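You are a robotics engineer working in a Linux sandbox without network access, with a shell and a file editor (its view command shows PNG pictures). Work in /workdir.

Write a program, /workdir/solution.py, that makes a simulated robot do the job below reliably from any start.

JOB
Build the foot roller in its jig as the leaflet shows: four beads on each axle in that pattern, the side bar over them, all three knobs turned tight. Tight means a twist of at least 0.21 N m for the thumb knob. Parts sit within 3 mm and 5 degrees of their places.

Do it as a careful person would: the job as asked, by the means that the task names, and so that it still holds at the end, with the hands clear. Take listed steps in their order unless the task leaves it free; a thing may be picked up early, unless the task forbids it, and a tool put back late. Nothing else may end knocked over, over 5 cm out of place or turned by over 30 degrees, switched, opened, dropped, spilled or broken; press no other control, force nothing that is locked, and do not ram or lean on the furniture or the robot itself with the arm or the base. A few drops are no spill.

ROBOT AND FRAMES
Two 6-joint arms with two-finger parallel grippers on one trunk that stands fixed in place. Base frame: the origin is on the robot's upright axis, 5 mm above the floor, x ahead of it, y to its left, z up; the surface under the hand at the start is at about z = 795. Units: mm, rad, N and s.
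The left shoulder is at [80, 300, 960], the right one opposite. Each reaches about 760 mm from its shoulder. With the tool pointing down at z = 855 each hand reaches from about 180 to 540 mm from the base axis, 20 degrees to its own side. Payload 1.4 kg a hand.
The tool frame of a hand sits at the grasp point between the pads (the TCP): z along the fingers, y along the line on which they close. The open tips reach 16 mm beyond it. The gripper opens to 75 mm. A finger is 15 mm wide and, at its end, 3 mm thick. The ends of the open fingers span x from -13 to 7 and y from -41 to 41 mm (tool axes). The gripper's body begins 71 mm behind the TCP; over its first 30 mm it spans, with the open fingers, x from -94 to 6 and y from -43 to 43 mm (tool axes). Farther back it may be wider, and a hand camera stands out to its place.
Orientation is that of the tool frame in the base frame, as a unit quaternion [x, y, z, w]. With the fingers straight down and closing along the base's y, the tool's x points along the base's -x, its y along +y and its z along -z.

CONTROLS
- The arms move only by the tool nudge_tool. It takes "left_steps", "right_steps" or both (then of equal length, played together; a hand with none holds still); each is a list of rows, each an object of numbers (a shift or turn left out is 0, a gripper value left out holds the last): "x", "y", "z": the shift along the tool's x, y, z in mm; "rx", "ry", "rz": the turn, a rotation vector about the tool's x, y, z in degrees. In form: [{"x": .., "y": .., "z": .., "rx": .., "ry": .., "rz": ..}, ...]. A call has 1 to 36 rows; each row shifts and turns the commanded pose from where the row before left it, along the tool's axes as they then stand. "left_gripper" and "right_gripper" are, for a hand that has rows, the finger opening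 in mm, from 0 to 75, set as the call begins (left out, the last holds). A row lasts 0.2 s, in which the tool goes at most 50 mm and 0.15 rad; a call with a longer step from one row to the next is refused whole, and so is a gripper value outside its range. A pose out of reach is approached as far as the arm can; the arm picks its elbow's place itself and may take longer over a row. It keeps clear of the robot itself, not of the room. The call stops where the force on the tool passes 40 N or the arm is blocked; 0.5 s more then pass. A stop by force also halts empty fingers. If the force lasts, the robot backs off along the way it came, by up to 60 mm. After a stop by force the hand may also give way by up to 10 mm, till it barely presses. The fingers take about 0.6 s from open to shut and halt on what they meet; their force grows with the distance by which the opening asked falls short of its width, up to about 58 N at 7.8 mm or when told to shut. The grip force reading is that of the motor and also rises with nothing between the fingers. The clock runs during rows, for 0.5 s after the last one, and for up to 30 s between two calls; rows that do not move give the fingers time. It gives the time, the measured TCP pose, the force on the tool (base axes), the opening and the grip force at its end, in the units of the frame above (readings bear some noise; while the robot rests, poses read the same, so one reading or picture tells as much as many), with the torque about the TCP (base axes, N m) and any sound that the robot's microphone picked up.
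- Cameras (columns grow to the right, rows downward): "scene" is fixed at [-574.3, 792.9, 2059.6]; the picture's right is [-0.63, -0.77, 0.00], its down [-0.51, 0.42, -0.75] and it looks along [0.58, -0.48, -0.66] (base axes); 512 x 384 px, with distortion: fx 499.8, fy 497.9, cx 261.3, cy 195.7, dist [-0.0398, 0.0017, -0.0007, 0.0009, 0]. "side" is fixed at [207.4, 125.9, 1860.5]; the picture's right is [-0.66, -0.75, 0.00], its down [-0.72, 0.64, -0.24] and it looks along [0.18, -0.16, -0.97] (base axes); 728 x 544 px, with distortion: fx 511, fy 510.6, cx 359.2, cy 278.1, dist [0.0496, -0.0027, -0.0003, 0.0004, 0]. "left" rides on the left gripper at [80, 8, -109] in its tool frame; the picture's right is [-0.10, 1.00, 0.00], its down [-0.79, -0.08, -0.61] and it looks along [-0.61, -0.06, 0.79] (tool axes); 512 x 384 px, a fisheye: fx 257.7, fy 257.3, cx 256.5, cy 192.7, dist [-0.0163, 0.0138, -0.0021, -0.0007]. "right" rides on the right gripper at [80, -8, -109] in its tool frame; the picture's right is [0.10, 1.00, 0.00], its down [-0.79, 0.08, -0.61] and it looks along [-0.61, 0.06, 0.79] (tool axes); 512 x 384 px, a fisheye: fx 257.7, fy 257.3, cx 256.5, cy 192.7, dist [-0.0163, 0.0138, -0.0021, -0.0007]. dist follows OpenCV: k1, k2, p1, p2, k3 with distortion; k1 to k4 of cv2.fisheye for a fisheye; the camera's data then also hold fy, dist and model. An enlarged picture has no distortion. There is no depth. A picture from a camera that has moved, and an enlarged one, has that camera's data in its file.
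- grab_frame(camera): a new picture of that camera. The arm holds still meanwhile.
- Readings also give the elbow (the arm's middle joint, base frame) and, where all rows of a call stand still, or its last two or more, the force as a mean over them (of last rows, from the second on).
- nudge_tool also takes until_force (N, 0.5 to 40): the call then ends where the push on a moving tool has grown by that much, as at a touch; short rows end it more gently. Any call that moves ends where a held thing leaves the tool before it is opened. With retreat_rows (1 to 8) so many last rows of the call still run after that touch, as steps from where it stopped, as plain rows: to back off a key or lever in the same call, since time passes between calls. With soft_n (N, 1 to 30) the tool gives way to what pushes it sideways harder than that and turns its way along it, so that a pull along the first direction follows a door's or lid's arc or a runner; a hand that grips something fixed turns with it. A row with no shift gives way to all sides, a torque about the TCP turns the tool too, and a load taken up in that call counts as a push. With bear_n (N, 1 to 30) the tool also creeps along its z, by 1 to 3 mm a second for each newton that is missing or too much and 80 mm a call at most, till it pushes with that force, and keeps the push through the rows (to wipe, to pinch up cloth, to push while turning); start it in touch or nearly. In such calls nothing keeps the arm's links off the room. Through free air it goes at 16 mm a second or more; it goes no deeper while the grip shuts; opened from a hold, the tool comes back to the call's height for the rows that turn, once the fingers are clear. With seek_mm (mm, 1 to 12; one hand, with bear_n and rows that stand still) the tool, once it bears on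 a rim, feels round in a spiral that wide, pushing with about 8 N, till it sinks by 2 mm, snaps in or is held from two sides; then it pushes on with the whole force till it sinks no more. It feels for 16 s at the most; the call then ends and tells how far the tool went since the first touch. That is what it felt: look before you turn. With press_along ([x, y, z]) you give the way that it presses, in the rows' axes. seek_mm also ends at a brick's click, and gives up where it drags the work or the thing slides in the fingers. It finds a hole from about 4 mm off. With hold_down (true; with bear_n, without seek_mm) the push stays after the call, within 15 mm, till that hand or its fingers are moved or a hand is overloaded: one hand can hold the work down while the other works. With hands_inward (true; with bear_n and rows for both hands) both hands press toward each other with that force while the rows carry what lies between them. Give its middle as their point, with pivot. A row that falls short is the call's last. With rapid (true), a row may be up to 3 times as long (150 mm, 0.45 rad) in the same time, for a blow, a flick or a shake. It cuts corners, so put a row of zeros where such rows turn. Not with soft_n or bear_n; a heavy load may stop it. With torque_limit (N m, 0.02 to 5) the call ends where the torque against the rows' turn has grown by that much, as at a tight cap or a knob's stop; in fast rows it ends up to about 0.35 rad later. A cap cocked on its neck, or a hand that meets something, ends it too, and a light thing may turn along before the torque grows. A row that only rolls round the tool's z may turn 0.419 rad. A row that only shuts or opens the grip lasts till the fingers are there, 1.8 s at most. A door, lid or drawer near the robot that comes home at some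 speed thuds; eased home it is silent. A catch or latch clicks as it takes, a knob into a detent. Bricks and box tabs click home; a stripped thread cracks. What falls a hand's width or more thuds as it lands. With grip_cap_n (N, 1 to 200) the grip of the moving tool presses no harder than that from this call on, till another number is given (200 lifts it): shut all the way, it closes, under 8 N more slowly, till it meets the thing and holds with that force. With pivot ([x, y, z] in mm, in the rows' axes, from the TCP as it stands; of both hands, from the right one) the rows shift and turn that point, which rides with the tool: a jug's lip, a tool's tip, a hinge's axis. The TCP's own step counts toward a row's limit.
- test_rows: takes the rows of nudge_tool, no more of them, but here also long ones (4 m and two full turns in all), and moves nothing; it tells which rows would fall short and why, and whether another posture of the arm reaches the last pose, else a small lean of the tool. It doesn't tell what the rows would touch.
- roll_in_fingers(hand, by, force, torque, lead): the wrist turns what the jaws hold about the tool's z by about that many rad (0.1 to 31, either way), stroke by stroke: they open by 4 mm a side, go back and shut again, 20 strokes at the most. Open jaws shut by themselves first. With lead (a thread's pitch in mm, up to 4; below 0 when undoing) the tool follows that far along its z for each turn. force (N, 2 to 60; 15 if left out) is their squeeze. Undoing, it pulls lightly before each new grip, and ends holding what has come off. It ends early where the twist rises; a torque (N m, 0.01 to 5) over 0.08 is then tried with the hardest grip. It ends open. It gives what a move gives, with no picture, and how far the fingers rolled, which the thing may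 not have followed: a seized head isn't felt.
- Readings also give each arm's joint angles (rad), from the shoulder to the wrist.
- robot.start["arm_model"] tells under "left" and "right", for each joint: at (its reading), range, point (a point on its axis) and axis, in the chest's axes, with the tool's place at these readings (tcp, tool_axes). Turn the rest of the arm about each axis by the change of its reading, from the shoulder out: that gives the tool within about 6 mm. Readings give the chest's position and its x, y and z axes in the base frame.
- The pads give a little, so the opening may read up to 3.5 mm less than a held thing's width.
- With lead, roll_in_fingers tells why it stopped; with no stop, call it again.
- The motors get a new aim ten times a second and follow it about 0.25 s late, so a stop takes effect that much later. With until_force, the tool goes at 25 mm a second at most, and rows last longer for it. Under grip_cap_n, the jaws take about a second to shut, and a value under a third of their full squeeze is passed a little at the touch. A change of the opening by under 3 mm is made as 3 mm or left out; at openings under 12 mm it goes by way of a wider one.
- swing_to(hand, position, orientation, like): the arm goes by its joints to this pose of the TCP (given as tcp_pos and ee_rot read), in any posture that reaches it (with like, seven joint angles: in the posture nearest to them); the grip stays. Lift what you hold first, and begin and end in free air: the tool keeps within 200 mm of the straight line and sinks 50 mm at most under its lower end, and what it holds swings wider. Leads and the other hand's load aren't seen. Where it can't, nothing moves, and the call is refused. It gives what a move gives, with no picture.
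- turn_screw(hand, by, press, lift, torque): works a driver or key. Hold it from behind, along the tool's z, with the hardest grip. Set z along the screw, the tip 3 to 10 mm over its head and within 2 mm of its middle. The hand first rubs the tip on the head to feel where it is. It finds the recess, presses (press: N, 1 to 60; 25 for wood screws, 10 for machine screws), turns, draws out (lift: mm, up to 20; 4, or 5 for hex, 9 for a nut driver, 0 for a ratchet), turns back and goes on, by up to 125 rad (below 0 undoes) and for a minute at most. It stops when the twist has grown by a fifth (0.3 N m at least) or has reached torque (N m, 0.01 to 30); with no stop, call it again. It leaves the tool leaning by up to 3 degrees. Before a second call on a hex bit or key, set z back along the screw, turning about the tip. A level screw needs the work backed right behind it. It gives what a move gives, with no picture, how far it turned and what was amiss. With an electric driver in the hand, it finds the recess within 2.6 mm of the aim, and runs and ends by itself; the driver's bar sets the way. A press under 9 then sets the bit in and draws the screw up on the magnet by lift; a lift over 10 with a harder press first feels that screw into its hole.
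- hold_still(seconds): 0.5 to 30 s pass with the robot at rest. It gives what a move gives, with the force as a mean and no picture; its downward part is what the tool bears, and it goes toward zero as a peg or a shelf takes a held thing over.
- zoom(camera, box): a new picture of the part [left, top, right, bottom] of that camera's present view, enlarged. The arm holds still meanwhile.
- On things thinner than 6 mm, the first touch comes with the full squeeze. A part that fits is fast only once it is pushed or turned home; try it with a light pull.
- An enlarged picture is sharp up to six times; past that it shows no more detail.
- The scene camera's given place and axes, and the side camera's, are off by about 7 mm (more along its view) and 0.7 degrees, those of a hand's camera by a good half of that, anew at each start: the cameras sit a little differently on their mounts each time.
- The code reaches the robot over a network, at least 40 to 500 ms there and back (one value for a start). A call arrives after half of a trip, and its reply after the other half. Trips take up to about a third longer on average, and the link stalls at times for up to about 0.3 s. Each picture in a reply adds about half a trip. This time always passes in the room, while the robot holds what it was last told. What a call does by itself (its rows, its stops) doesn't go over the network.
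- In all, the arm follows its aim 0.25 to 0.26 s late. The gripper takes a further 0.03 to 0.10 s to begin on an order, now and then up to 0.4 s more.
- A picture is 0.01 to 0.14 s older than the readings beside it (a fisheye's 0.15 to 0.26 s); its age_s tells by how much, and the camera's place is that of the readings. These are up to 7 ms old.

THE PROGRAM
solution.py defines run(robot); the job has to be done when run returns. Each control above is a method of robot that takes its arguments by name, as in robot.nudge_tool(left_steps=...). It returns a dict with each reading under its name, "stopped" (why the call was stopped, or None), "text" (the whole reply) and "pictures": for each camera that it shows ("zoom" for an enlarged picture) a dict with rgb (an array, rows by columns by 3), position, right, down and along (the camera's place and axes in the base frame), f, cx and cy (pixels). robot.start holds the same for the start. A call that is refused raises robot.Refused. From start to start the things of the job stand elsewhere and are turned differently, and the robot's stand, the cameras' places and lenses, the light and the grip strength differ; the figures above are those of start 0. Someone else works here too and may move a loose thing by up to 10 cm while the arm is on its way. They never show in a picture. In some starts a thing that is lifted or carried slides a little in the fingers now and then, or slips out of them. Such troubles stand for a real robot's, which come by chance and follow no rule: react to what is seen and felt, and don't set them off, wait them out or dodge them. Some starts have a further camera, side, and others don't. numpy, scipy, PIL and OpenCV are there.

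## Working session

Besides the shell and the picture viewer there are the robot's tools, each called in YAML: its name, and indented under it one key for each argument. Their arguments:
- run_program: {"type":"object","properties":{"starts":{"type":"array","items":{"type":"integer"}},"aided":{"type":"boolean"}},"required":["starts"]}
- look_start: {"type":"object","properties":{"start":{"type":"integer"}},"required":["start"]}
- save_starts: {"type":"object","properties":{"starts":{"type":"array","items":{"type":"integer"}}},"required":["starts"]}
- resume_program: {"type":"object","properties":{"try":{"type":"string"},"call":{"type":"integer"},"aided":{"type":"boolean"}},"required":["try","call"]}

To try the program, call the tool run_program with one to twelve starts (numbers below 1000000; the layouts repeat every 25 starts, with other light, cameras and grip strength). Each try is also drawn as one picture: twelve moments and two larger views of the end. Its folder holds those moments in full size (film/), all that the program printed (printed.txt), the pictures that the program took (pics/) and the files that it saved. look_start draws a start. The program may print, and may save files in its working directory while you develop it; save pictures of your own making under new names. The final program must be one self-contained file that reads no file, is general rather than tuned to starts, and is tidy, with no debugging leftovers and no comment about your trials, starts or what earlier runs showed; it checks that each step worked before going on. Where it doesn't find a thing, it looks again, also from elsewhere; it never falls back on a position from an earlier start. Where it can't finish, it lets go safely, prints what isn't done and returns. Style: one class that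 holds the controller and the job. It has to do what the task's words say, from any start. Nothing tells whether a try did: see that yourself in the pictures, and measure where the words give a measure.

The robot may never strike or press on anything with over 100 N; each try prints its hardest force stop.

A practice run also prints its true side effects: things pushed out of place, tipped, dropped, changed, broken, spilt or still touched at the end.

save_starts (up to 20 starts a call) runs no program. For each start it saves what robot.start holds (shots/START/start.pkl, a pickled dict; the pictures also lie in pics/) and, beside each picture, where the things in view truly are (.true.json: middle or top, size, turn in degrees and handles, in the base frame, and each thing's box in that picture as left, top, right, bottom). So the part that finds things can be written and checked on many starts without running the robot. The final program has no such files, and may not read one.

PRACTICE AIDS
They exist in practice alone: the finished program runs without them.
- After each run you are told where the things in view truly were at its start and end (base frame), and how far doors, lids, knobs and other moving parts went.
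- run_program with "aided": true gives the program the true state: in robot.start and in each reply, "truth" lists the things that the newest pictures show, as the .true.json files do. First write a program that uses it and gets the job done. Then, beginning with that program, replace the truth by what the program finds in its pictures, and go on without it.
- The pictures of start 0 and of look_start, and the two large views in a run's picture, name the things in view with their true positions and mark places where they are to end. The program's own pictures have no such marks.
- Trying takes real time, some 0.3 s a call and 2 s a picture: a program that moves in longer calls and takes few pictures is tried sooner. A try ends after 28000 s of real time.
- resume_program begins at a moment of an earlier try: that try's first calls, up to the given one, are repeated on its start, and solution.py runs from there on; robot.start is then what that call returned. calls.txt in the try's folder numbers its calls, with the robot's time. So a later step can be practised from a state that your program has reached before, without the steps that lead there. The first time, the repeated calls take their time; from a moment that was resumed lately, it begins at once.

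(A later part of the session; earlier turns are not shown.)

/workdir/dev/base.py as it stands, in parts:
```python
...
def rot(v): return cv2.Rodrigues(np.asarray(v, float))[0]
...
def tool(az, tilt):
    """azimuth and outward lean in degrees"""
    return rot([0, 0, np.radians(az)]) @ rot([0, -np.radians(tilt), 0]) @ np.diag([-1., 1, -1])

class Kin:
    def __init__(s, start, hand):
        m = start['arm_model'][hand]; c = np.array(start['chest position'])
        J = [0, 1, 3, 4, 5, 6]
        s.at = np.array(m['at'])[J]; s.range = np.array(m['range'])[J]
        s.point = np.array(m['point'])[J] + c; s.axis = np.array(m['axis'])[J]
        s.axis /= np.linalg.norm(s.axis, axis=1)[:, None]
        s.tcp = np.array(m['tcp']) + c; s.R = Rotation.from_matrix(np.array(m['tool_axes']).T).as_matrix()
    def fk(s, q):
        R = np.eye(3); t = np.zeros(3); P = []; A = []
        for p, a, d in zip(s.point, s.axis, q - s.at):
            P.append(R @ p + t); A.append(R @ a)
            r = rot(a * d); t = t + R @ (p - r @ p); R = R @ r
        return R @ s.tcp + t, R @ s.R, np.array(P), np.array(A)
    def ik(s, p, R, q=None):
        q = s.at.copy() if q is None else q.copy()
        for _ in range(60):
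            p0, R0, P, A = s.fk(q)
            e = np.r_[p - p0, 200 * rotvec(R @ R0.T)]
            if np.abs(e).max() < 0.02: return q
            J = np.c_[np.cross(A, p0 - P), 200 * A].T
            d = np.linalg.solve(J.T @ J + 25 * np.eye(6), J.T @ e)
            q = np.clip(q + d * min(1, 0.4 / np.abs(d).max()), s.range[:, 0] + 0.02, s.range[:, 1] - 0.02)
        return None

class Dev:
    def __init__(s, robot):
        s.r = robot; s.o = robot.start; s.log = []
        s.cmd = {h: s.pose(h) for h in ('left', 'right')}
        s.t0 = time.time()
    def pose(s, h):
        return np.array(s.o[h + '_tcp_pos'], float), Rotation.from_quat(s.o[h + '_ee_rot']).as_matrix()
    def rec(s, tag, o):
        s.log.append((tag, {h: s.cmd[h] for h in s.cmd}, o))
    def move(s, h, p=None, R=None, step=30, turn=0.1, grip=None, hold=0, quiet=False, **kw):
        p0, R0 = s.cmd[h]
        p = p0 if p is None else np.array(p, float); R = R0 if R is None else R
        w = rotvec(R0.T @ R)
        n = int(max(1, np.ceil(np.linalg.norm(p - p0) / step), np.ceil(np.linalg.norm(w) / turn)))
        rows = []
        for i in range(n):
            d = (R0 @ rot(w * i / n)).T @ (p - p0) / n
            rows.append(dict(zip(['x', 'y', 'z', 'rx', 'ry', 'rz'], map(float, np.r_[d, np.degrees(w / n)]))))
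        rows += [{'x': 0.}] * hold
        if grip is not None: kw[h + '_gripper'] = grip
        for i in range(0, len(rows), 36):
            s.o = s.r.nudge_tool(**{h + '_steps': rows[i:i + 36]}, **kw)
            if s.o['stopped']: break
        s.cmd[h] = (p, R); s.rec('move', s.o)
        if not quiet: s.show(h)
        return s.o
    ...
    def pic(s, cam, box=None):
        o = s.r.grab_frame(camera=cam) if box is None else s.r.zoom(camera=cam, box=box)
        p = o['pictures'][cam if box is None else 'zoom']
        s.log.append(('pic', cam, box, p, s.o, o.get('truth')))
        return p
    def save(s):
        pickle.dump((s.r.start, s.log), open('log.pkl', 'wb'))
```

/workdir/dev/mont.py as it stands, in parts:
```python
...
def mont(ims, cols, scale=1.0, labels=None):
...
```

View /workdir/v/a.png

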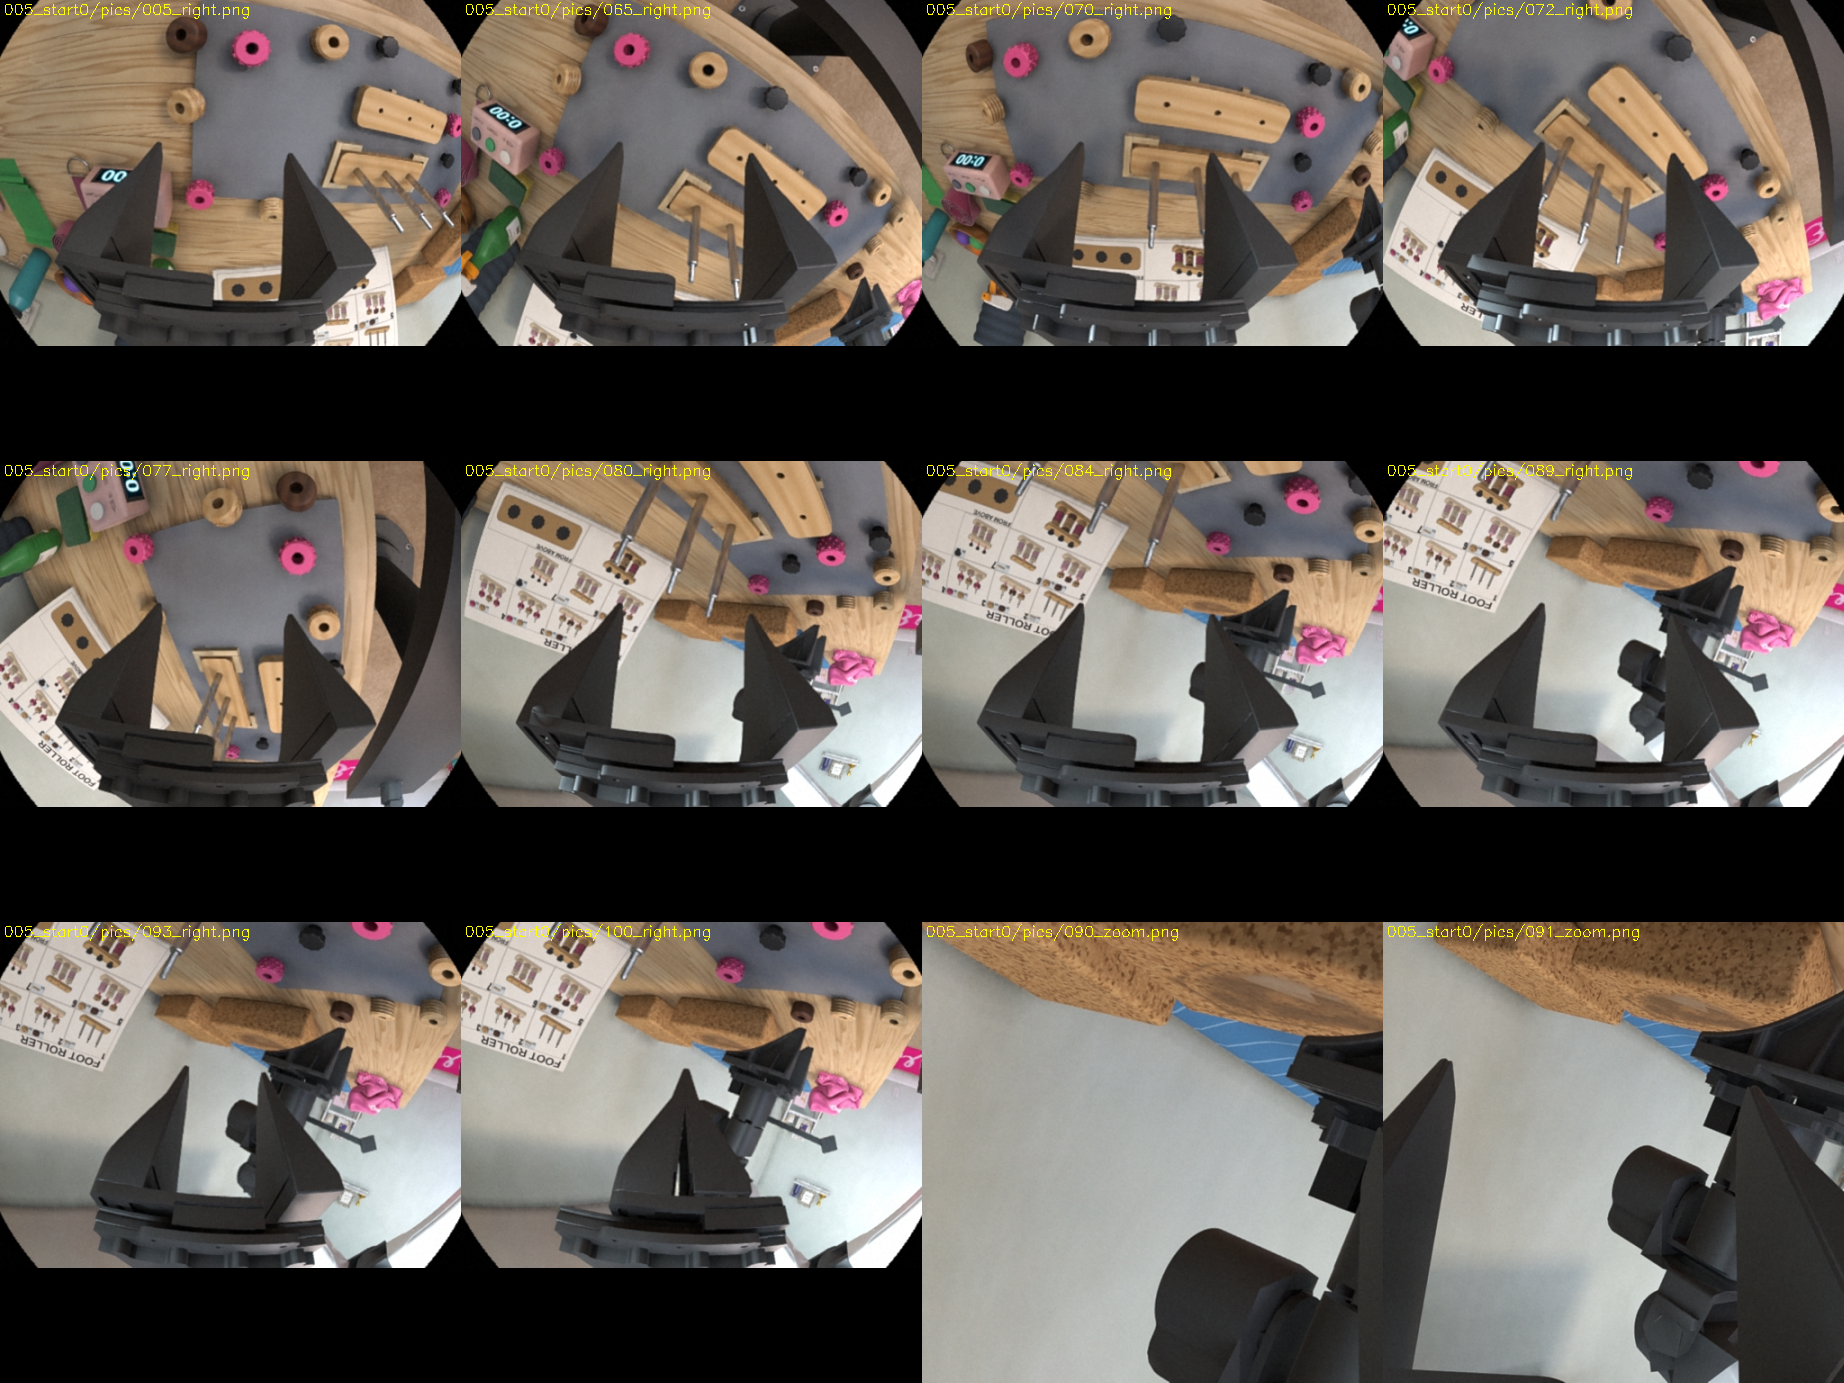

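```bash
cd /workdir; python3 - <<'EOF'
s=open('dev/base.py').read()
a=s.index('class Kin'); b=s.index('class Dev')
s=s[:a]+'''EX, EY, EZ = np.eye(3)
def rx(a): c, s = np.cos(a), np.sin(a); return np.array([[1, 0, 0], [0, c, -s], [0, s, c]])
def ry(a): c, s = np.cos(a), np.sin(a); return np.array([[c, 0, s], [0, 1, 0], [-s, 0, c]])
def rz(a): c, s = np.cos(a), np.sin(a); return np.array([[c, -s, 0], [s, c, 0], [0, 0, 1]])
class Kin:
    def __init__(s, start, hand):
        m = start['arm_model'][hand]; P = np.array(m['point']); at = m['at']
        s.base = np.array([P[0][0], P[0][1], P[1][2] + round(start['chest position'][2])])
        s.a0 = np.linalg.norm((P[1] - P[0])[:2]); s.l1 = np.linalg.norm(P[3] - P[1]); s.l2 = np.linalg.norm(P[4] - P[3])
        d = P[4] - P[3]; s.bend = at[1] + at[3] - np.arctan2(np.hypot(*d[:2]), d[2])
        a6 = np.array(m['axis'][5]); W = P[5] + a6 * (a6 @ (P[4] - P[5]))
        s.l3 = np.linalg.norm(W - P[4]); s.off = np.array(m['tool_axes']) @ (np.array(m['tcp']) - W)
        r = np.array(m['range']); s.range = np.array([[-2.5, 2.5], r[1], r[3], r[4], r[5] - np.pi / 2, r[6]])
    def fk(s, q, full=False):
        R0 = rz(q[0]); p1 = s.base + R0[:, 0] * s.a0
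        p2 = p1 + s.l1 * (R0 @ ry(q[1]))[:, 2]; p3 = p2 + s.l2 * (R0 @ ry(q[1] + q[2] - s.bend))[:, 2]
        R3 = R0 @ ry(q[1] + q[2] + q[3]); W = p3 + s.l3 * R3[:, 2]
        R = R3 @ rx(q[4]) @ rz(q[5])
        if full: return W + R @ s.off, R, np.array([s.base, p1, p2, p3, W, W]), np.array([EZ, R0[:, 1], R0[:, 1], R0[:, 1], R3[:, 0], R[:, 2]])
        return W + R @ s.off, R
    def ik(s, p, R, margin=0.03):
        W = p - R @ s.off - s.base; q0 = np.arctan2(W[1], W[0]); M = rz(-q0) @ R
        z = M[:, 2]; q4 = -np.arcsin(z[1]); S = np.arctan2(z[0], z[2]) % (2 * np.pi)
        N = rx(-q4) @ ry(-S) @ M; q5 = np.arctan2(N[1, 0], N[0, 0])
        u = np.hypot(W[0], W[1]) - s.a0 - s.l3 * np.sin(S); v = W[2] - s.l3 * np.cos(S)
        c = (u * u + v * v - s.l1 ** 2 - s.l2 ** 2) / (2 * s.l1 * s.l2)
        if abs(c) > 1: return None
        e = np.arccos(c); q1 = np.arctan2(u, v) - np.arctan2(s.l2 * np.sin(e), s.l1 + s.l2 * c)
        q = np.array([q0, q1, e + s.bend, S - q1 - e - s.bend, q4, q5])
        return q if np.all(q > s.range[:, 0] + margin) and np.all(q < s.range[:, 1] - margin) else None

'''+s[b:]
s=s.replace("        s.t0 = time.time()\n","        s.t0 = time.time(); s.kin = {h: Kin(robot.start, h) for h in s.cmd}\n")
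s=s.replace("            d = (R0 @ rot(w * i / n)).T @ (p - p0) / n\n","            d = (R0 @ rot(w * i / n)).T @ (p - p0) / n\n            if s.kin[h].ik(p0 + (p - p0) * (i + 1) / n, R0 @ rot(w * (i + 1) / n)) is None: print('UNREACHABLE', p); return None\n")
open('dev/base.py','w').write(s)
EOF
python3 - <<'EOF'
import sys; sys.path.insert(0,'dev')
from base import *
st,log=pickle.load(open('runs/005_start0/log.pkl','rb'))
for h in ['left','right']:
    k=Kin(st,h); print(vars(k))
np.set_printoptions(precision=3)
for l in log[-25::4]:
    o=l[2] if l[0]=='move' else l[4]
    print(k.ik(np.array(o['right_tcp_pos']),Rotation.from_quat(o['right_ee_rot']).as_matrix()),o['right_joint angles'])
EOF
cat dev/base.py > solution.py; cat >> solution.py <<'EOF'
def run(robot):
    d=Dev(robot)
    try:
        for h in ('left','right'): d.move(h,d.cmd[h][0]+[0,0,80])
        for h,s in (('right',1),('left',-1)):
            L=[([380,-350,950],-20,0),([380,-280,920],40,-15),([330,-200,950],0,-10),([330,-200,950],70,-10),([330,-200,950],-50,-5),([440,-250,920],60,10),([330,-100,950],0,0),([330,-100,930],40,-10),([330,-60,900],20,20),([330,-130,900],60,20),([360,-150,900],10,35),([380,-130,940],30,40),([390,-80,980],30,35),([390,-80,980],0,35),([390,-80,980],70,35)]
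            for P,az,t in L:
                if d.move(h,np.array(P)*[1,s,1]+[0,-32,0],tool(s*az,t),hold=2): d.pic(h)
            P=np.array([370,-110*s-32,940]); R=tool(30*s,30); d.move(h,P,R); k=d.kin[h]; q=k.ik(P,R)
            for sg in ([1,1,-1,1,1,1],[-1,-1,1,-1,-1,-1],[1,-1,1,1,-1,1],[-1,1,-1,-1,1,-1]):
                d.move(h,*k.fk(q+np.array(sg)*[.04,.04,.04,.06,.1,.15]),quiet=True); d.move(h,P,R,step=8,hold=2); d.pic(h)
            d.move(h,[380,-330*s,960],tool(0,0))
    finally:
        d.save()
EOF
```

```text
{'base': array([ 60., 300., 960.]), 'a0': np.float64(20.00099997500125), 'l1': np.float64(263.99395826419965), 'l2': np.float64(252.22977619622947), 'bend': np.float64(0.24032986098004594), 'l3': np.float64(74.0197459564018), 'off': array([ 44.02,   0.05, 166.36]), 'range': array([[-2.5 ,  2.5 ],
       [-1.54,  2.06],
       [ 0.03,  3.05],
       [-1.54,  1.54],
       [-1.54,  1.54],
       [-2.06,  2.06]])}
{'base': array([  60., -300.,  960.]), 'a0': np.float64(20.00099997500125), 'l1': np.float64(264.0401673988259), 'l2': np.float64(252.2158401052559), 'bend': np.float64(0.23975994497385855), 'l3': np.float64(74.00155304974336), 'off': array([ 44.02,   0.05, 166.32]), 'range': array([[-2.5 ,  2.5 ],
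       [-1.54,  2.06],
       [ 0.03,  3.05],
       [-1.54,  1.54],
       [-1.54,  1.54],
       [-2.06,  2.06]])}
[ 0.699  0.268  1.511  1.173  0.146 -0.076] [0.7, 0.269, 0.0, 1.511, 1.171, 1.717, -0.075]
[ 0.279 -0.04   1.894  0.986  0.167 -1.018] [0.279, -0.04, 0.0, 1.894, 0.986, 1.738, -1.018]
[ 0.673  0.009  1.851  0.352  0.111 -0.154] [0.674, 0.01, 0.0, 1.852, 0.351, 1.684, -0.154]
[0.884 0.107 1.808 0.282 0.497 0.299] [0.885, 0.106, 0.0, 1.808, 0.281, 2.066, 0.298]
[ 0.919  0.141  1.814  0.154  0.208 -0.162] [0.92, 0.141, 0.0, 1.812, 0.155, 1.778, -0.161]
[ 0.921  0.143  1.812  0.152  0.193 -0.177] [0.922, 0.143, 0.0, 1.812, 0.154, 1.765, -0.176]
[ 0.922  0.143  1.812  0.152  0.193 -0.177] [0.922, 0.143, 0.0, 1.812, 0.154, 1.765, -0.176]
```

run_program:
  starts: [0,25,1]

```text
start 0: the program ran to its end; ended at 131 s after 90 calls; force stops 0; side effects: none; picture: runs/006_start0/film.png
truly, at the start (base frame, mm): grooved roller bead middle [558.0, -206.0, 814.0], turned -113.0 degrees; knobbly roller bead middle [506.0, 197.0, 817.0], turned -85.0 degrees; knobbly roller bead middle [333.0, -276.0, 817.0], turned -88.0 degrees; grooved roller bead middle [271.0, 151.0, 817.0], turned -112.0 degrees; smooth roller bead middle [421.0, 322.0, 808.0], turned -29.0 degrees; grooved roller bead middle [409.0, -342.0, 815.0], turned 134.0 degrees; grooved roller bead middle [269.0, 252.0, 817.0], turned -108.0 degrees; smooth roller bead middle [325.0, -347.0, 814.0], turned -60.0 degrees; grooved roller bead middle [305.0, -188.0, 817.0], turned -21.0 degrees; knobbly roller bead middle [536.0, -316.0, 817.0], turned 11.0 degrees; knobbly roller bead middle [350.0, 104.0, 817.0], turned 116.0 degrees; grooved roller bead middle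 [346.0, 280.0, 813.0], turned -62.0 degrees; roller side bar middle [368.0, -35.0, 820.0], turned -88.0 degrees; thumb knob middle [284.0, -105.0, 816.0], turned -1.0 degrees; thumb knob middle [418.0, 133.0, 816.0], turned -145.0 degrees; thumb knob middle [281.0, 80.0, 816.0], turned -168.0 degrees
truly, at the end (base frame, mm): grooved roller bead middle [558.0, -206.0, 814.0], turned -113.0 degrees; knobbly roller bead middle [506.0, 197.0, 817.0], turned -85.0 degrees; knobbly roller bead middle [333.0, -276.0, 817.0], turned -88.0 degrees; grooved roller bead middle [271.0, 151.0, 817.0], turned -112.0 degrees; smooth roller bead middle [421.0, 322.0, 808.0], turned -29.0 degrees; grooved roller bead middle [409.0, -342.0, 815.0], turned 134.0 degrees; grooved roller bead middle [269.0, 252.0, 817.0], turned -108.0 degrees; smooth roller bead middle [325.0, -347.0, 814.0], turned -60.0 degrees; grooved roller bead middle [305.0, -188.0, 817.0], turned -21.0 degrees; knobbly roller bead middle [536.0, -316.0, 817.0], turned 11.0 degrees; knobbly roller bead middle [350.0, 104.0, 817.0], turned 116.0 degrees; grooved roller bead middle [346.0, 280.0, 813.0], turned -62.0 degrees; roller side bar middle [368.0, -35.0, 820.0], turned -88.0 degrees; thumb knob middle [284.0, -105.0, 816.0], turned -1.0 degrees; thumb knob middle [418.0, 133.0, 816.0], turned -145.0 degrees; thumb knob middle [281.0, 80.0, 816.0], turned -168.0 degrees
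 0.0  
72.1/58 l cmd [380. 248. 920.] err [-1.8  0.2  2.6] [-0.82 -0.68  0.93] F [-3.2, 1.0, -0.5] [0.01, 0.0, 0.02] g 75.0 0.0  
74.9/60 l cmd [330. 168. 950.] err [ 2.4  4.1 -4.3] [ 0.99  0.78 -0.55] F [3.5, -1.2, 0.2] [0.06, 0.01, -0.04] g 75.0 0.0  
78.7/63 l cmd [330. 168. 950.] err [-1.2 -0.3 -5. ] [0.42 1.28 0.96] F [1.7, -2.7, -0.5] [-0.02, 0.03, 0.06] g 75.0 0.0  
84.1/67 l cmd [330. 168. 950.] err [-0.3  0.4 -3.8] [ 0.89  0.83 -0.98] F [2.9, -1.5, 0.9] [0.05, 0.01, -0.04] g 75.0 0.0  
89.3/71 l cmd [440. 218. 920.] err [-4.4  1.5  3. ] [0.45 0.21 0.19] F [-2.6, 1.2, 0.1] [0.03, 0.04, 0.04] g 75.0 0.1  
92.7/74 l cmd [330.  68. 950.] err [-1.2  1.8 -1. ] [-0.46  0.46 -0.46] F [-1.6, 2.0, -1.2] [-0.03, 0.0, 0.02] g 75.0 0.1  
95.5/76 l cmd [330.  68. 930.] err [0.7 0.3 3.6] [-1.09 -0.59  0.88] F [-2.9, 2.3, -0.7] [-0.01, -0.03, 0.07] g 75.0 0.0  
98.2/79 l cmd [330.  28. 900.] err [ 1.2  0.7 -6.2] [ 0.8   1.37 -0.38] F [2.2, -2.0, -0.5] [0.0, 0.02, -0.05] g 75.0 0.0  
100.8/81 l cmd [330.  98. 900.] err [ 2.9 -1.4 -4.5] [ 0.6  -0.1   0.69] F [1.4, -2.7, 0.2] [-0.01, 0.01, 0.04] g 75.0 0.0  
104.0/84 l cmd [360. 118. 900.] err [-1.3 -0.2 -2.9] [ 0.41  1.33 -0.86] F [2.2, -1.3, 0.7] [-0.01, 0.07, -0.02] g 75.0 0.0  
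106.0/86 l cmd [380.  98. 940.] err [ -6.2   4.  -12.4] [1.47 1.73 0.87] F [0.1, -0.2, -1.4] [0.03, 0.02, 0.02] g 75.0 0.0  
107.8/87 l cmd [390.  48. 980.] err [-1.7  1.5  1.8] [-0.67 -0.3  -0.57] F [-2.5, 1.9, -1.1] [-0.03, -0.01, -0.03] g 75.0 0.2  
110.2/89 l cmd [390.  48. 980.] err [-1.1  1.8  0.8] [-0.44 -0.02 -0.5 ] F [-1.8, 2.1, -0.3] [-0.01, 0.01, -0.02] g 75.0 0.0  
114.0/92 l cmd [390.  48. 980.] err [-2.4 -0.1  1.5] [ 0.26 -0.24  0.76] F [-2.5, 0.6, -1.0] [0.0, -0.03, 0.07] g 75.0 0.0  
116.4/94 l cmd [370.  78. 940.] err [ 0.8  0.7 -3.4] [ 0.58  1.33 -1.31] F [2.4, -1.5, -0.7] [-0.02, 0.02, -0.03] g 75.0 0.0  
118.8/96 l cmd [370.  78. 940.] err [ 0.7 -0.5 -2.6] [ 0.54  1.03 -0.55] F [3.4, -2.1, 0.3] [0.01, 0.02, -0.01] g 75.0 0.1  
121.5/98 l cmd [370.  78. 940.] err [-2.1  0.3  0.4] [-0.24 -0.54  0.33] F [-3.1, 1.2, -0.5] [-0.01, -0.04, 0.04] g 75.0 0.1  
124.9/101 l cmd [370.  78. 940.] err [-3.   7.7 -1.4] [1.2  0.31 0.41] F [-1.2, 3.3, -0.3] [0.04, 0.03, -0.01] g 75.0 0.2  
128.3/103 l cmd [370.  78. 940.] err [ 1.9 -7.2 -1. ] [-0.64  0.29 -0.07] F [1.6, -2.1, 1.1] [-0.04, 0.04, 0.03] g 75.0 0.2  
130.9/106 l cmd [380. 330. 960.] err [ 2.1 -4.6 -0.5] [-0.34 -1.38  0.69] F [-3.1, 0.4, -1.5] [0.0, 0.0, 0.04] g 75.0 0.0

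start 25: the program ran to its end; ended at 125 s after 90 calls; force stops 0; side effects: none; picture: runs/006_start25/film.png
truly, at the start (base frame, mm): grooved roller bead middle [558.0, -206.0, 816.0], turned -113.0 degrees; knobbly roller bead middle [506.0, 197.0, 819.0], turned -85.0 degrees; knobbly roller bead middle [333.0, -276.0, 819.0], turned -88.0 degrees; grooved roller bead middle [271.0, 151.0, 819.0], turned -112.0 degrees; smooth roller bead middle [421.0, 322.0, 810.0], turned -29.0 degrees; grooved roller bead middle [409.0, -342.0, 817.0], turned 134.0 degrees; grooved roller bead middle [269.0, 252.0, 819.0], turned -108.0 degrees; smooth roller bead middle [325.0, -347.0, 816.0], turned -60.0 degrees; grooved roller bead middle [305.0, -188.0, 819.0], turned -21.0 degrees; knobbly roller bead middle [536.0, -316.0, 819.0], turned 11.0 degrees; knobbly roller bead middle [350.0, 104.0, 819.0], turned 116.0 degrees; grooved roller bead middle [346.0, 280.0, 815.0], turned -62.0 degrees; roller side bar middle [368.0, -35.0, 822.0], turned -88.0 degrees; thumb knob middle [284.0, -105.0, 818.0], turned -1.0 degrees; thumb knob middle [418.0, 133.0, 818.0], turned -145.0 degrees; thumb knob middle [281.0, 80.0, 818.0], turned -168.0 degrees
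truly, at the end (base frame, mm): grooved roller bead middle [558.0, -206.0, 816.0], turned -113.0 degrees; knobbly roller bead middle [506.0, 197.0, 819.0], turned -85.0 degrees; knobbly roller bead middle [333.0, -276.0, 819.0], turned -88.0 degrees; grooved roller bead middle [271.0, 151.0, 819.0], turned -112.0 degrees; smooth roller bead middle [421.0, 322.0, 810.0], turned -29.0 degrees; grooved roller bead middle [409.0, -342.0, 817.0], turned 134.0 degrees; grooved roller bead middle [269.0, 252.0, 819.0], turned -108.0 degrees; smooth roller bead middle [325.0, -347.0, 816.0], turned -60.0 degrees; grooved roller bead middle [305.0, -188.0, 819.0], turned -21.0 degrees; knobbly roller bead middle [536.0, -316.0, 819.0], turned 11.0 degrees; knobbly roller bead middle [350.0, 104.0, 819.0], turned 116.0 degrees; grooved roller bead middle [346.0, 280.0, 815.0], turned -62.0 degrees; roller side bar middle [368.0, -35.0, 822.0], turned -88.0 degrees; thumb knob middle [284.0, -105.0, 818.0], turned -1.0 degrees; thumb knob middle [418.0, 133.0, 818.0], turned -145.0 degrees; thumb knob middle [281.0, 80.0, 818.0], turned -168.0 degrees

68.7/55 l cmd [380. 248. 920.] err [-1.8 -1.7  2.7] [-0.74 -0.85  1.05] F [-2.7, 0.7, -0.3] [0.0, -0.06, 0.01] g 75.0 0.1  
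71.4/57 l cmd [330. 168. 950.] err [ 1.8  3.5 -3.7] [ 0.78  0.91 -0.3 ] F [2.4, -0.1, -0.3] [-0.03, 0.01, -0.04] g 75.0 0.0  
75.1/60 l cmd [330. 168. 950.] err [-0.7 -0.5 -4.7] [0.33 1.33 1.12] F [2.5, -0.9, -0.5] [-0.03, 0.02, 0.06] g 75.0 0.0  
80.3/64 l cmd [330. 168. 950.] err [ 0.   0.4 -3.1] [ 0.89  0.83 -0.98] F [2.7, -1.8, 0.8] [-0.01, 0.01, -0.01] g 75.0 0.1  
85.4/68 l cmd [440. 218. 920.] err [-6.5  1.4  3.4] [0.5  0.33 0.44] F [-4.2, -0.3, -0.9] [-0.02, 0.03, -0.03] g 75.0 0.2  
88.7/70 l cmd [330.  68. 950.] err [-2.4  0.8  0.1] [-0.46  0.23 -0.46] F [-1.6, 1.6, -1.1] [-0.06, 0.0, -0.06] g 75.0 0.1  
91.4/73 l cmd [330.  68. 930.] err [0.5 0.6 4.2] [-1.09 -0.59  0.88] F [-2.2, 2.5, -0.7] [-0.01, 0.01, 0.0] g 75.0 0.2  
93.9/75 l cmd [330.  28. 900.] err [-0.3  1.  -5.2] [ 0.41  1.1  -0.43] F [2.1, -2.0, 0.4] [-0.01, 0.02, -0.02] g 75.0 0.1  
96.4/77 l cmd [330.  98. 900.] err [ 4.1 -2.8 -2.8] [ 0.38 -0.12  0.42] F [2.6, -2.0, -0.4] [0.01, -0.03, -0.01] g 75.0 0.0  
99.5/80 l cmd [360. 118. 900.] err [-1.5 -1.4 -3.3] [ 0.52  1.32 -0.82] F [1.3, -1.7, 0.0] [-0.01, -0.01, -0.03] g 75.0 0.2  
101.3/81 l cmd [380.  98. 940.] err [ -6.9   3.  -13.5] [1.46 1.95 0.36] F [-0.6, -1.5, -0.6] [0.01, 0.0, 0.05] g 75.0 0.0  
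103.0/83 l cmd [390.  48. 980.] err [-2.   1.   1.4] [-0.43 -0.4  -0.64] F [-2.1, 2.7, -1.6] [-0.01, 0.01, -0.02] g 75.0 0.0  
105.3/85 l cmd [390.  48. 980.] err [-1.8  1.4  1.2] [-0.41 -0.17 -0.61] F [-2.4, 1.7, -2.2] [-0.03, 0.02, -0.01] g 75.0 0.1  
109.0/88 l cmd [390.  48. 980.] err [-1.8  0.5  1.7] [ 0.03 -0.57  0.69] F [-3.7, 1.5, -0.8] [0.04, 0.01, 0.01] g 75.0 0.0  
111.3/90 l cmd [370.  78. 940.] err [ 0.3 -0.4 -5. ] [ 0.64  1.32 -1.52] F [3.4, -0.6, 1.0] [-0.01, 0.03, -0.05] g 75.0 0.0  
113.6/91 l cmd [370.  78. 940.] err [ 0.2  0.3 -5.1] [ 0.39  1.33 -0.6 ] F [1.8, -1.2, 0.9] [0.03, 0.0, -0.03] g 75.0 0.0  
116.2/94 l cmd [370.  78. 940.] err [-2.3  0.   1.1] [-0.13 -0.77  0.64] F [-2.1, 0.7, -0.2] [-0.01, -0.01, 0.01] g 75.0 0.1  
119.4/96 l cmd [370.  78. 940.] err [-3.3  8.   0. ] [1.23 0.31 0.3 ] F [-1.6, 1.5, -1.0] [0.01, -0.03, 0.0] g 75.0 0.2  
122.7/99 l cmd [370.  78. 940.] err [ 1.5 -8.6 -2.3] [-0.96  0.49 -0.06] F [2.6, -0.8, 0.7] [-0.04, 0.0, 0.03] g 75.0 0.1  
125.2/101 l cmd [380. 330. 960.] err [ 1.8 -1.7  0. ] [-0.23 -1.49  0.69] F [-2.7, 0.0, -1.9] [-0.05, -0.02, 0.05] g 75.0 0.0

start 1: the program ran to its end; ended at 146 s after 90 calls; force stops 0; side effects: none; picture: runs/006_start1/film.png
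truly, at the start (base frame, mm): grooved roller bead middle [411.0, -191.0, 830.0], turned -89.0 degrees; knobbly roller bead middle [474.0, 114.0, 830.0], turned -156.0 degrees; knobbly roller bead middle [317.0, -299.0, 830.0], turned -48.0 degrees; grooved roller bead middle [554.0, 191.0, 826.0], turned -168.0 degrees; smooth roller bead middle [487.0, 268.0, 830.0], turned -48.0 degrees; grooved roller bead middle [402.0, -338.0, 826.0], turned -41.0 degrees; grooved roller bead middle [410.0, 284.0, 827.0], turned -68.0 degrees; smooth roller bead middle [499.0, -277.0, 830.0], turned 157.0 degrees; grooved roller bead middle [344.0, -204.0, 830.0], turned 35.0 degrees; knobbly roller bead middle [491.0, -189.0, 830.0], turned -89.0 degrees; knobbly roller bead middle [397.0, 118.0, 830.0], turned -176.0 degrees; grooved roller bead middle [339.0, 218.0, 830.0], turned 65.0 degrees; roller side bar middle [370.0, -27.0, 833.0], turned -89.0 degrees; thumb knob middle [256.0, 48.0, 821.0], turned 75.0 degrees; thumb knob middle [278.0, -118.0, 828.0], turned -151.0 degrees; thumb knob middle [304.0, 132.0, 828.0], turned -37.0 degrees
truly, at the end (base frame, mm): grooved roller bead middle [411.0, -191.0, 830.0], turned -89.0 degrees; knobbly roller bead middle [474.0, 114.0, 830.0], turned -156.0 degrees; knobbly roller bead middle [317.0, -299.0, 830.0], turned -48.0 degrees; grooved roller bead middle [554.0, 191.0, 826.0], turned -168.0 degrees; smooth roller bead middle [487.0, 268.0, 830.0], turned -48.0 degrees; grooved roller bead middle [402.0, -338.0, 826.0], turned -41.0 degrees; grooved roller bead middle [410.0, 284.0, 827.0], turned -68.0 degrees; smooth roller bead middle [499.0, -277.0, 830.0], turned 157.0 degrees; grooved roller bead middle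 [344.0, -204.0, 830.0], turned 35.0 degrees; knobbly roller bead middle [491.0, -189.0, 830.0], turned -89.0 degrees; knobbly roller bead middle [397.0, 118.0, 830.0], turned -176.0 degrees; grooved roller bead middle [339.0, 218.0, 830.0], turned 65.0 degrees; roller side bar middle [370.0, -27.0, 833.0], turned -89.0 degrees; thumb knob middle [256.0, 48.0, 821.0], turned 75.0 degrees; thumb knob middle [278.0, -118.0, 828.0], turned -151.0 degrees; thumb knob middle [304.0, 132.0, 828.0], turned -37.0 degrees
79.9/61 l cmd [380. 248. 920.] err [-1.9 -0.5  3.2] [-0.79 -0.71  1.18] F [-2.9, 0.9, -0.3] [-0.05, 0.01, 0.04] g 74.9 0.1  
83.1/64 l cmd [330. 168. 950.] err [ 2.2  4.6 -3.1] [ 1.    0.91 -0.43] F [3.1, 0.1, 0.6] [0.01, 0.01, -0.04] g 74.9 0.0  
87.3/67 l cmd [330. 168. 950.] err [-0.6  1.3 -4.1] [0.13 1.03 1.26] F [1.9, -0.3, -0.3] [-0.02, 0.03, 0.05] g 74.9 0.0  
93.0/71 l cmd [330. 168. 950.] err [ 0.2 -0.4 -2.7] [ 0.53  0.79 -1.07] F [2.7, -1.8, 0.1] [0.02, 0.03, 0.0] g 74.9 0.1  
98.6/75 l cmd [440. 218. 920.] err [-4.4 -0.5  3.6] [0.38 0.12 0.29] F [-3.8, -0.2, -0.4] [0.02, 0.04, 0.01] g 74.9 0.1  
102.4/78 l cmd [330.  68. 950.] err [-1.   0.6 -2.4] [-0.46  0.46 -0.46] F [-1.2, 1.4, -1.4] [0.0, -0.01, 0.0] g 74.9 0.1  
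105.5/81 l cmd [330.  68. 930.] err [-0.7  1.   2.8] [-0.6  -0.3   1.12] F [-2.9, 2.1, -1.2] [-0.05, -0.01, 0.03] g 74.9 0.1  
108.5/83 l cmd [330.  28. 900.] err [ 0.9  2.3 -6.5] [ 0.56  1.44 -0.29] F [2.4, -1.0, 0.4] [0.01, 0.01, -0.06] g 74.9 0.0  
111.5/86 l cmd [330.  98. 900.] err [ 3.6 -3.5 -4.1] [ 0.28 -0.06  0.4 ] F [1.3, -1.5, 0.0] [0.02, -0.02, 0.01] g 74.9 0.1  
115.0/89 l cmd [360. 118. 900.] err [-1.3 -0.8 -4.4] [ 0.5   1.07 -0.83] F [1.6, -2.1, 0.8] [0.02, 0.05, -0.02] g 74.9 0.1  
117.4/91 l cmd [380.  98. 940.] err [ -4.7   2.1 -10.9] [1.19 1.91 0.4 ] F [0.3, -0.7, -1.6] [0.02, -0.01, 0.04] g 74.9 0.1  
119.6/93 l cmd [390.  48. 980.] err [-0.7  2.9  2.2] [-0.55 -0.71 -0.51] F [-1.7, 2.6, -1.5] [-0.03, -0.03, -0.03] g 74.9 0.0  
122.3/95 l cmd [390.  48. 980.] err [-0.2  3.2  1.7] [-0.37  0.09 -0.36] F [-1.8, 2.9, -2.0] [-0.02, 0.04, 0.0] g 74.9 0.2  
126.6/98 l cmd [390.  48. 980.] err [-3.   0.9  0.5] [ 0.33 -0.2   0.58] F [-3.7, 1.3, -2.4] [0.03, -0.03, 0.02] g 74.9 0.0  
129.4/100 l cmd [370.  78. 940.] err [ 0.  -0.4 -5.1] [ 0.74  1.41 -1.39] F [3.0, -1.2, 0.4] [0.04, 0.02, -0.02] g 74.9 0.0  
132.1/102 l cmd [370.  78. 940.] err [ 2.1  0.4 -3.6] [ 0.74  1.12 -0.26] F [2.4, -1.1, 0.8] [0.0, 0.03, -0.01] g 74.9 0.1  
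135.3/104 l cmd [370.  78. 940.] err [-2.3 -0.1  0.6] [-0.34 -0.37  0.43] F [-1.7, 0.7, -0.6] [-0.03, -0.05, 0.04] g 74.9 0.2  
139.3/107 l cmd [370.  78. 940.] err [-3.5  8.1 -2.1] [1.01 0.48 0.35] F [-1.2, 1.4, -0.1] [0.07, 0.01, 0.0] g 74.9 0.0  
143.2/110 l cmd [370.  78. 940.] err [ 0.8 -7.3 -2.4] [-0.56  0.41  0.19] F [2.0, -1.6, -0.3] [-0.07, -0.04, 0.0] g 74.9 0.1  
146.2/112 l cmd [380. 330. 960.] err [ 1.  -0.7  0.5] [-0.23 -1.26  0.69] F [-2.8, -0.3, -1.5] [-0.09, 0.01, 0.0] g 74.9 0.1
```

```bash
cd /workdir; ls -la --time-style=full-iso runs/006_start*/log.pkl solution.py; cat > dev/cam.py <<'EOF'
import numpy as np, cv2
class Cam:
    def __init__(s,p):
        s.p=p; s.rgb=p['rgb']; s.C=np.array(p['position'],float)
        U,_,V=np.linalg.svd(np.stack([p['right'],p['down'],p['along']],1)); s.R=U@V
        s.f=np.array([p['f'],p.get('fy',p['f'])]); s.c=np.array([p['cx'],p['cy']]); s.model=p.get('model'); s.k=p.get('dist')
    def pix(s,d):
        if s.model=='fisheye':
            r=np.hypot(d[...,0],d[...,1])+1e-12; th=np.arctan2(r,d[...,2]); k=s.k; t2=th*th
            n=d[...,:2]*(th*(1+t2*(k[0]+t2*(k[1]+t2*(k[2]+t2*k[3]))))/r)[...,None]
        else:
            n=d[...,:2]/d[...,2:]
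            if s.model=='radial':
                k=s.k; x,y=n[...,0],n[...,1]; r2=x*x+y*y; g=1+r2*(k[0]+r2*(k[1]+r2*k[4]))
                n=np.stack([x*g+2*k[2]*x*y+k[3]*(r2+2*x*x),y*g+k[2]*(r2+2*y*y)+2*k[3]*x*y],-1)
        return n*s.f+s.c
    def proj(s,X): return s.pix((np.asarray(X,float)-s.C)@s.R)
    def dirs(s,uv):
        n=(np.asarray(uv,float)-s.c)/s.f
        if s.model=='fisheye':
            td=np.linalg.norm(n,axis=-1)+1e-12; th=td; k=s.k
            for _ in range(6):
                t2=th*th; th=td/(1+t2*(k[0]+t2*(k[1]+t2*(k[2]+t2*k[3]))))
            return np.concatenate([n*(np.sin(th)/td)[...,None],np.cos(th)[...,None]],-1)
        d=np.concatenate([n,np.ones_like(n[...,:1])],-1); return d/np.linalg.norm(d,axis=-1,keepdims=True)
    def rays(s,uv): return s.dirs(uv)@s.R.T
EOF
cat > dev/sift1.py <<'EOF'
import sys; sys.path.insert(0,'dev')
from base import *; from cam import *; from mont import mont
st,log=pickle.load(open(sys.argv[1]+'/log.pkl','rb'))
P=[l for l in log if l[0]=='pic']; print(len(P))
sift=cv2.SIFT_create(contrastThreshold=0.02,enable_precise_upscale=True)
ims=[]
for l in P[0:15:2]:
    t=time.time(); g=cv2.cvtColor(l[3]['rgb'],cv2.COLOR_RGB2GRAY); k,d=sift.detectAndCompute(g,None); print(len(k),round(time.time()-t,2),end='; ')
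    ims.append(cv2.drawKeypoints(l[3]['rgb'][...,::-1].copy(),k,None,(0,255,0)))
cv2.imwrite('v/a.png',mont(ims,4,0.85))
EOF
python3 dev/sift1.py runs/006_start1
```

```text
-rw-r--r-- 1 agent agent 25506200 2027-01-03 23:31:49.110327661 +0000 runs/006_start0/log.pkl
-rw-r--r-- 1 agent agent 25506304 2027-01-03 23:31:55.650327900 +0000 runs/006_start1/log.pkl
-rw-r--r-- 1 agent agent 25506254 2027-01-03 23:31:44.294327485 +0000 runs/006_start25/log.pkl
-rw-r--r-- 1 agent agent     5798 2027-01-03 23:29:48.235053284 +0000 solution.py
38
1160 0.06; 994 0.04; 959 0.04; 998 0.04; 976 0.04; 1229 0.05; 1229 0.05; 1184 0.05; 
```

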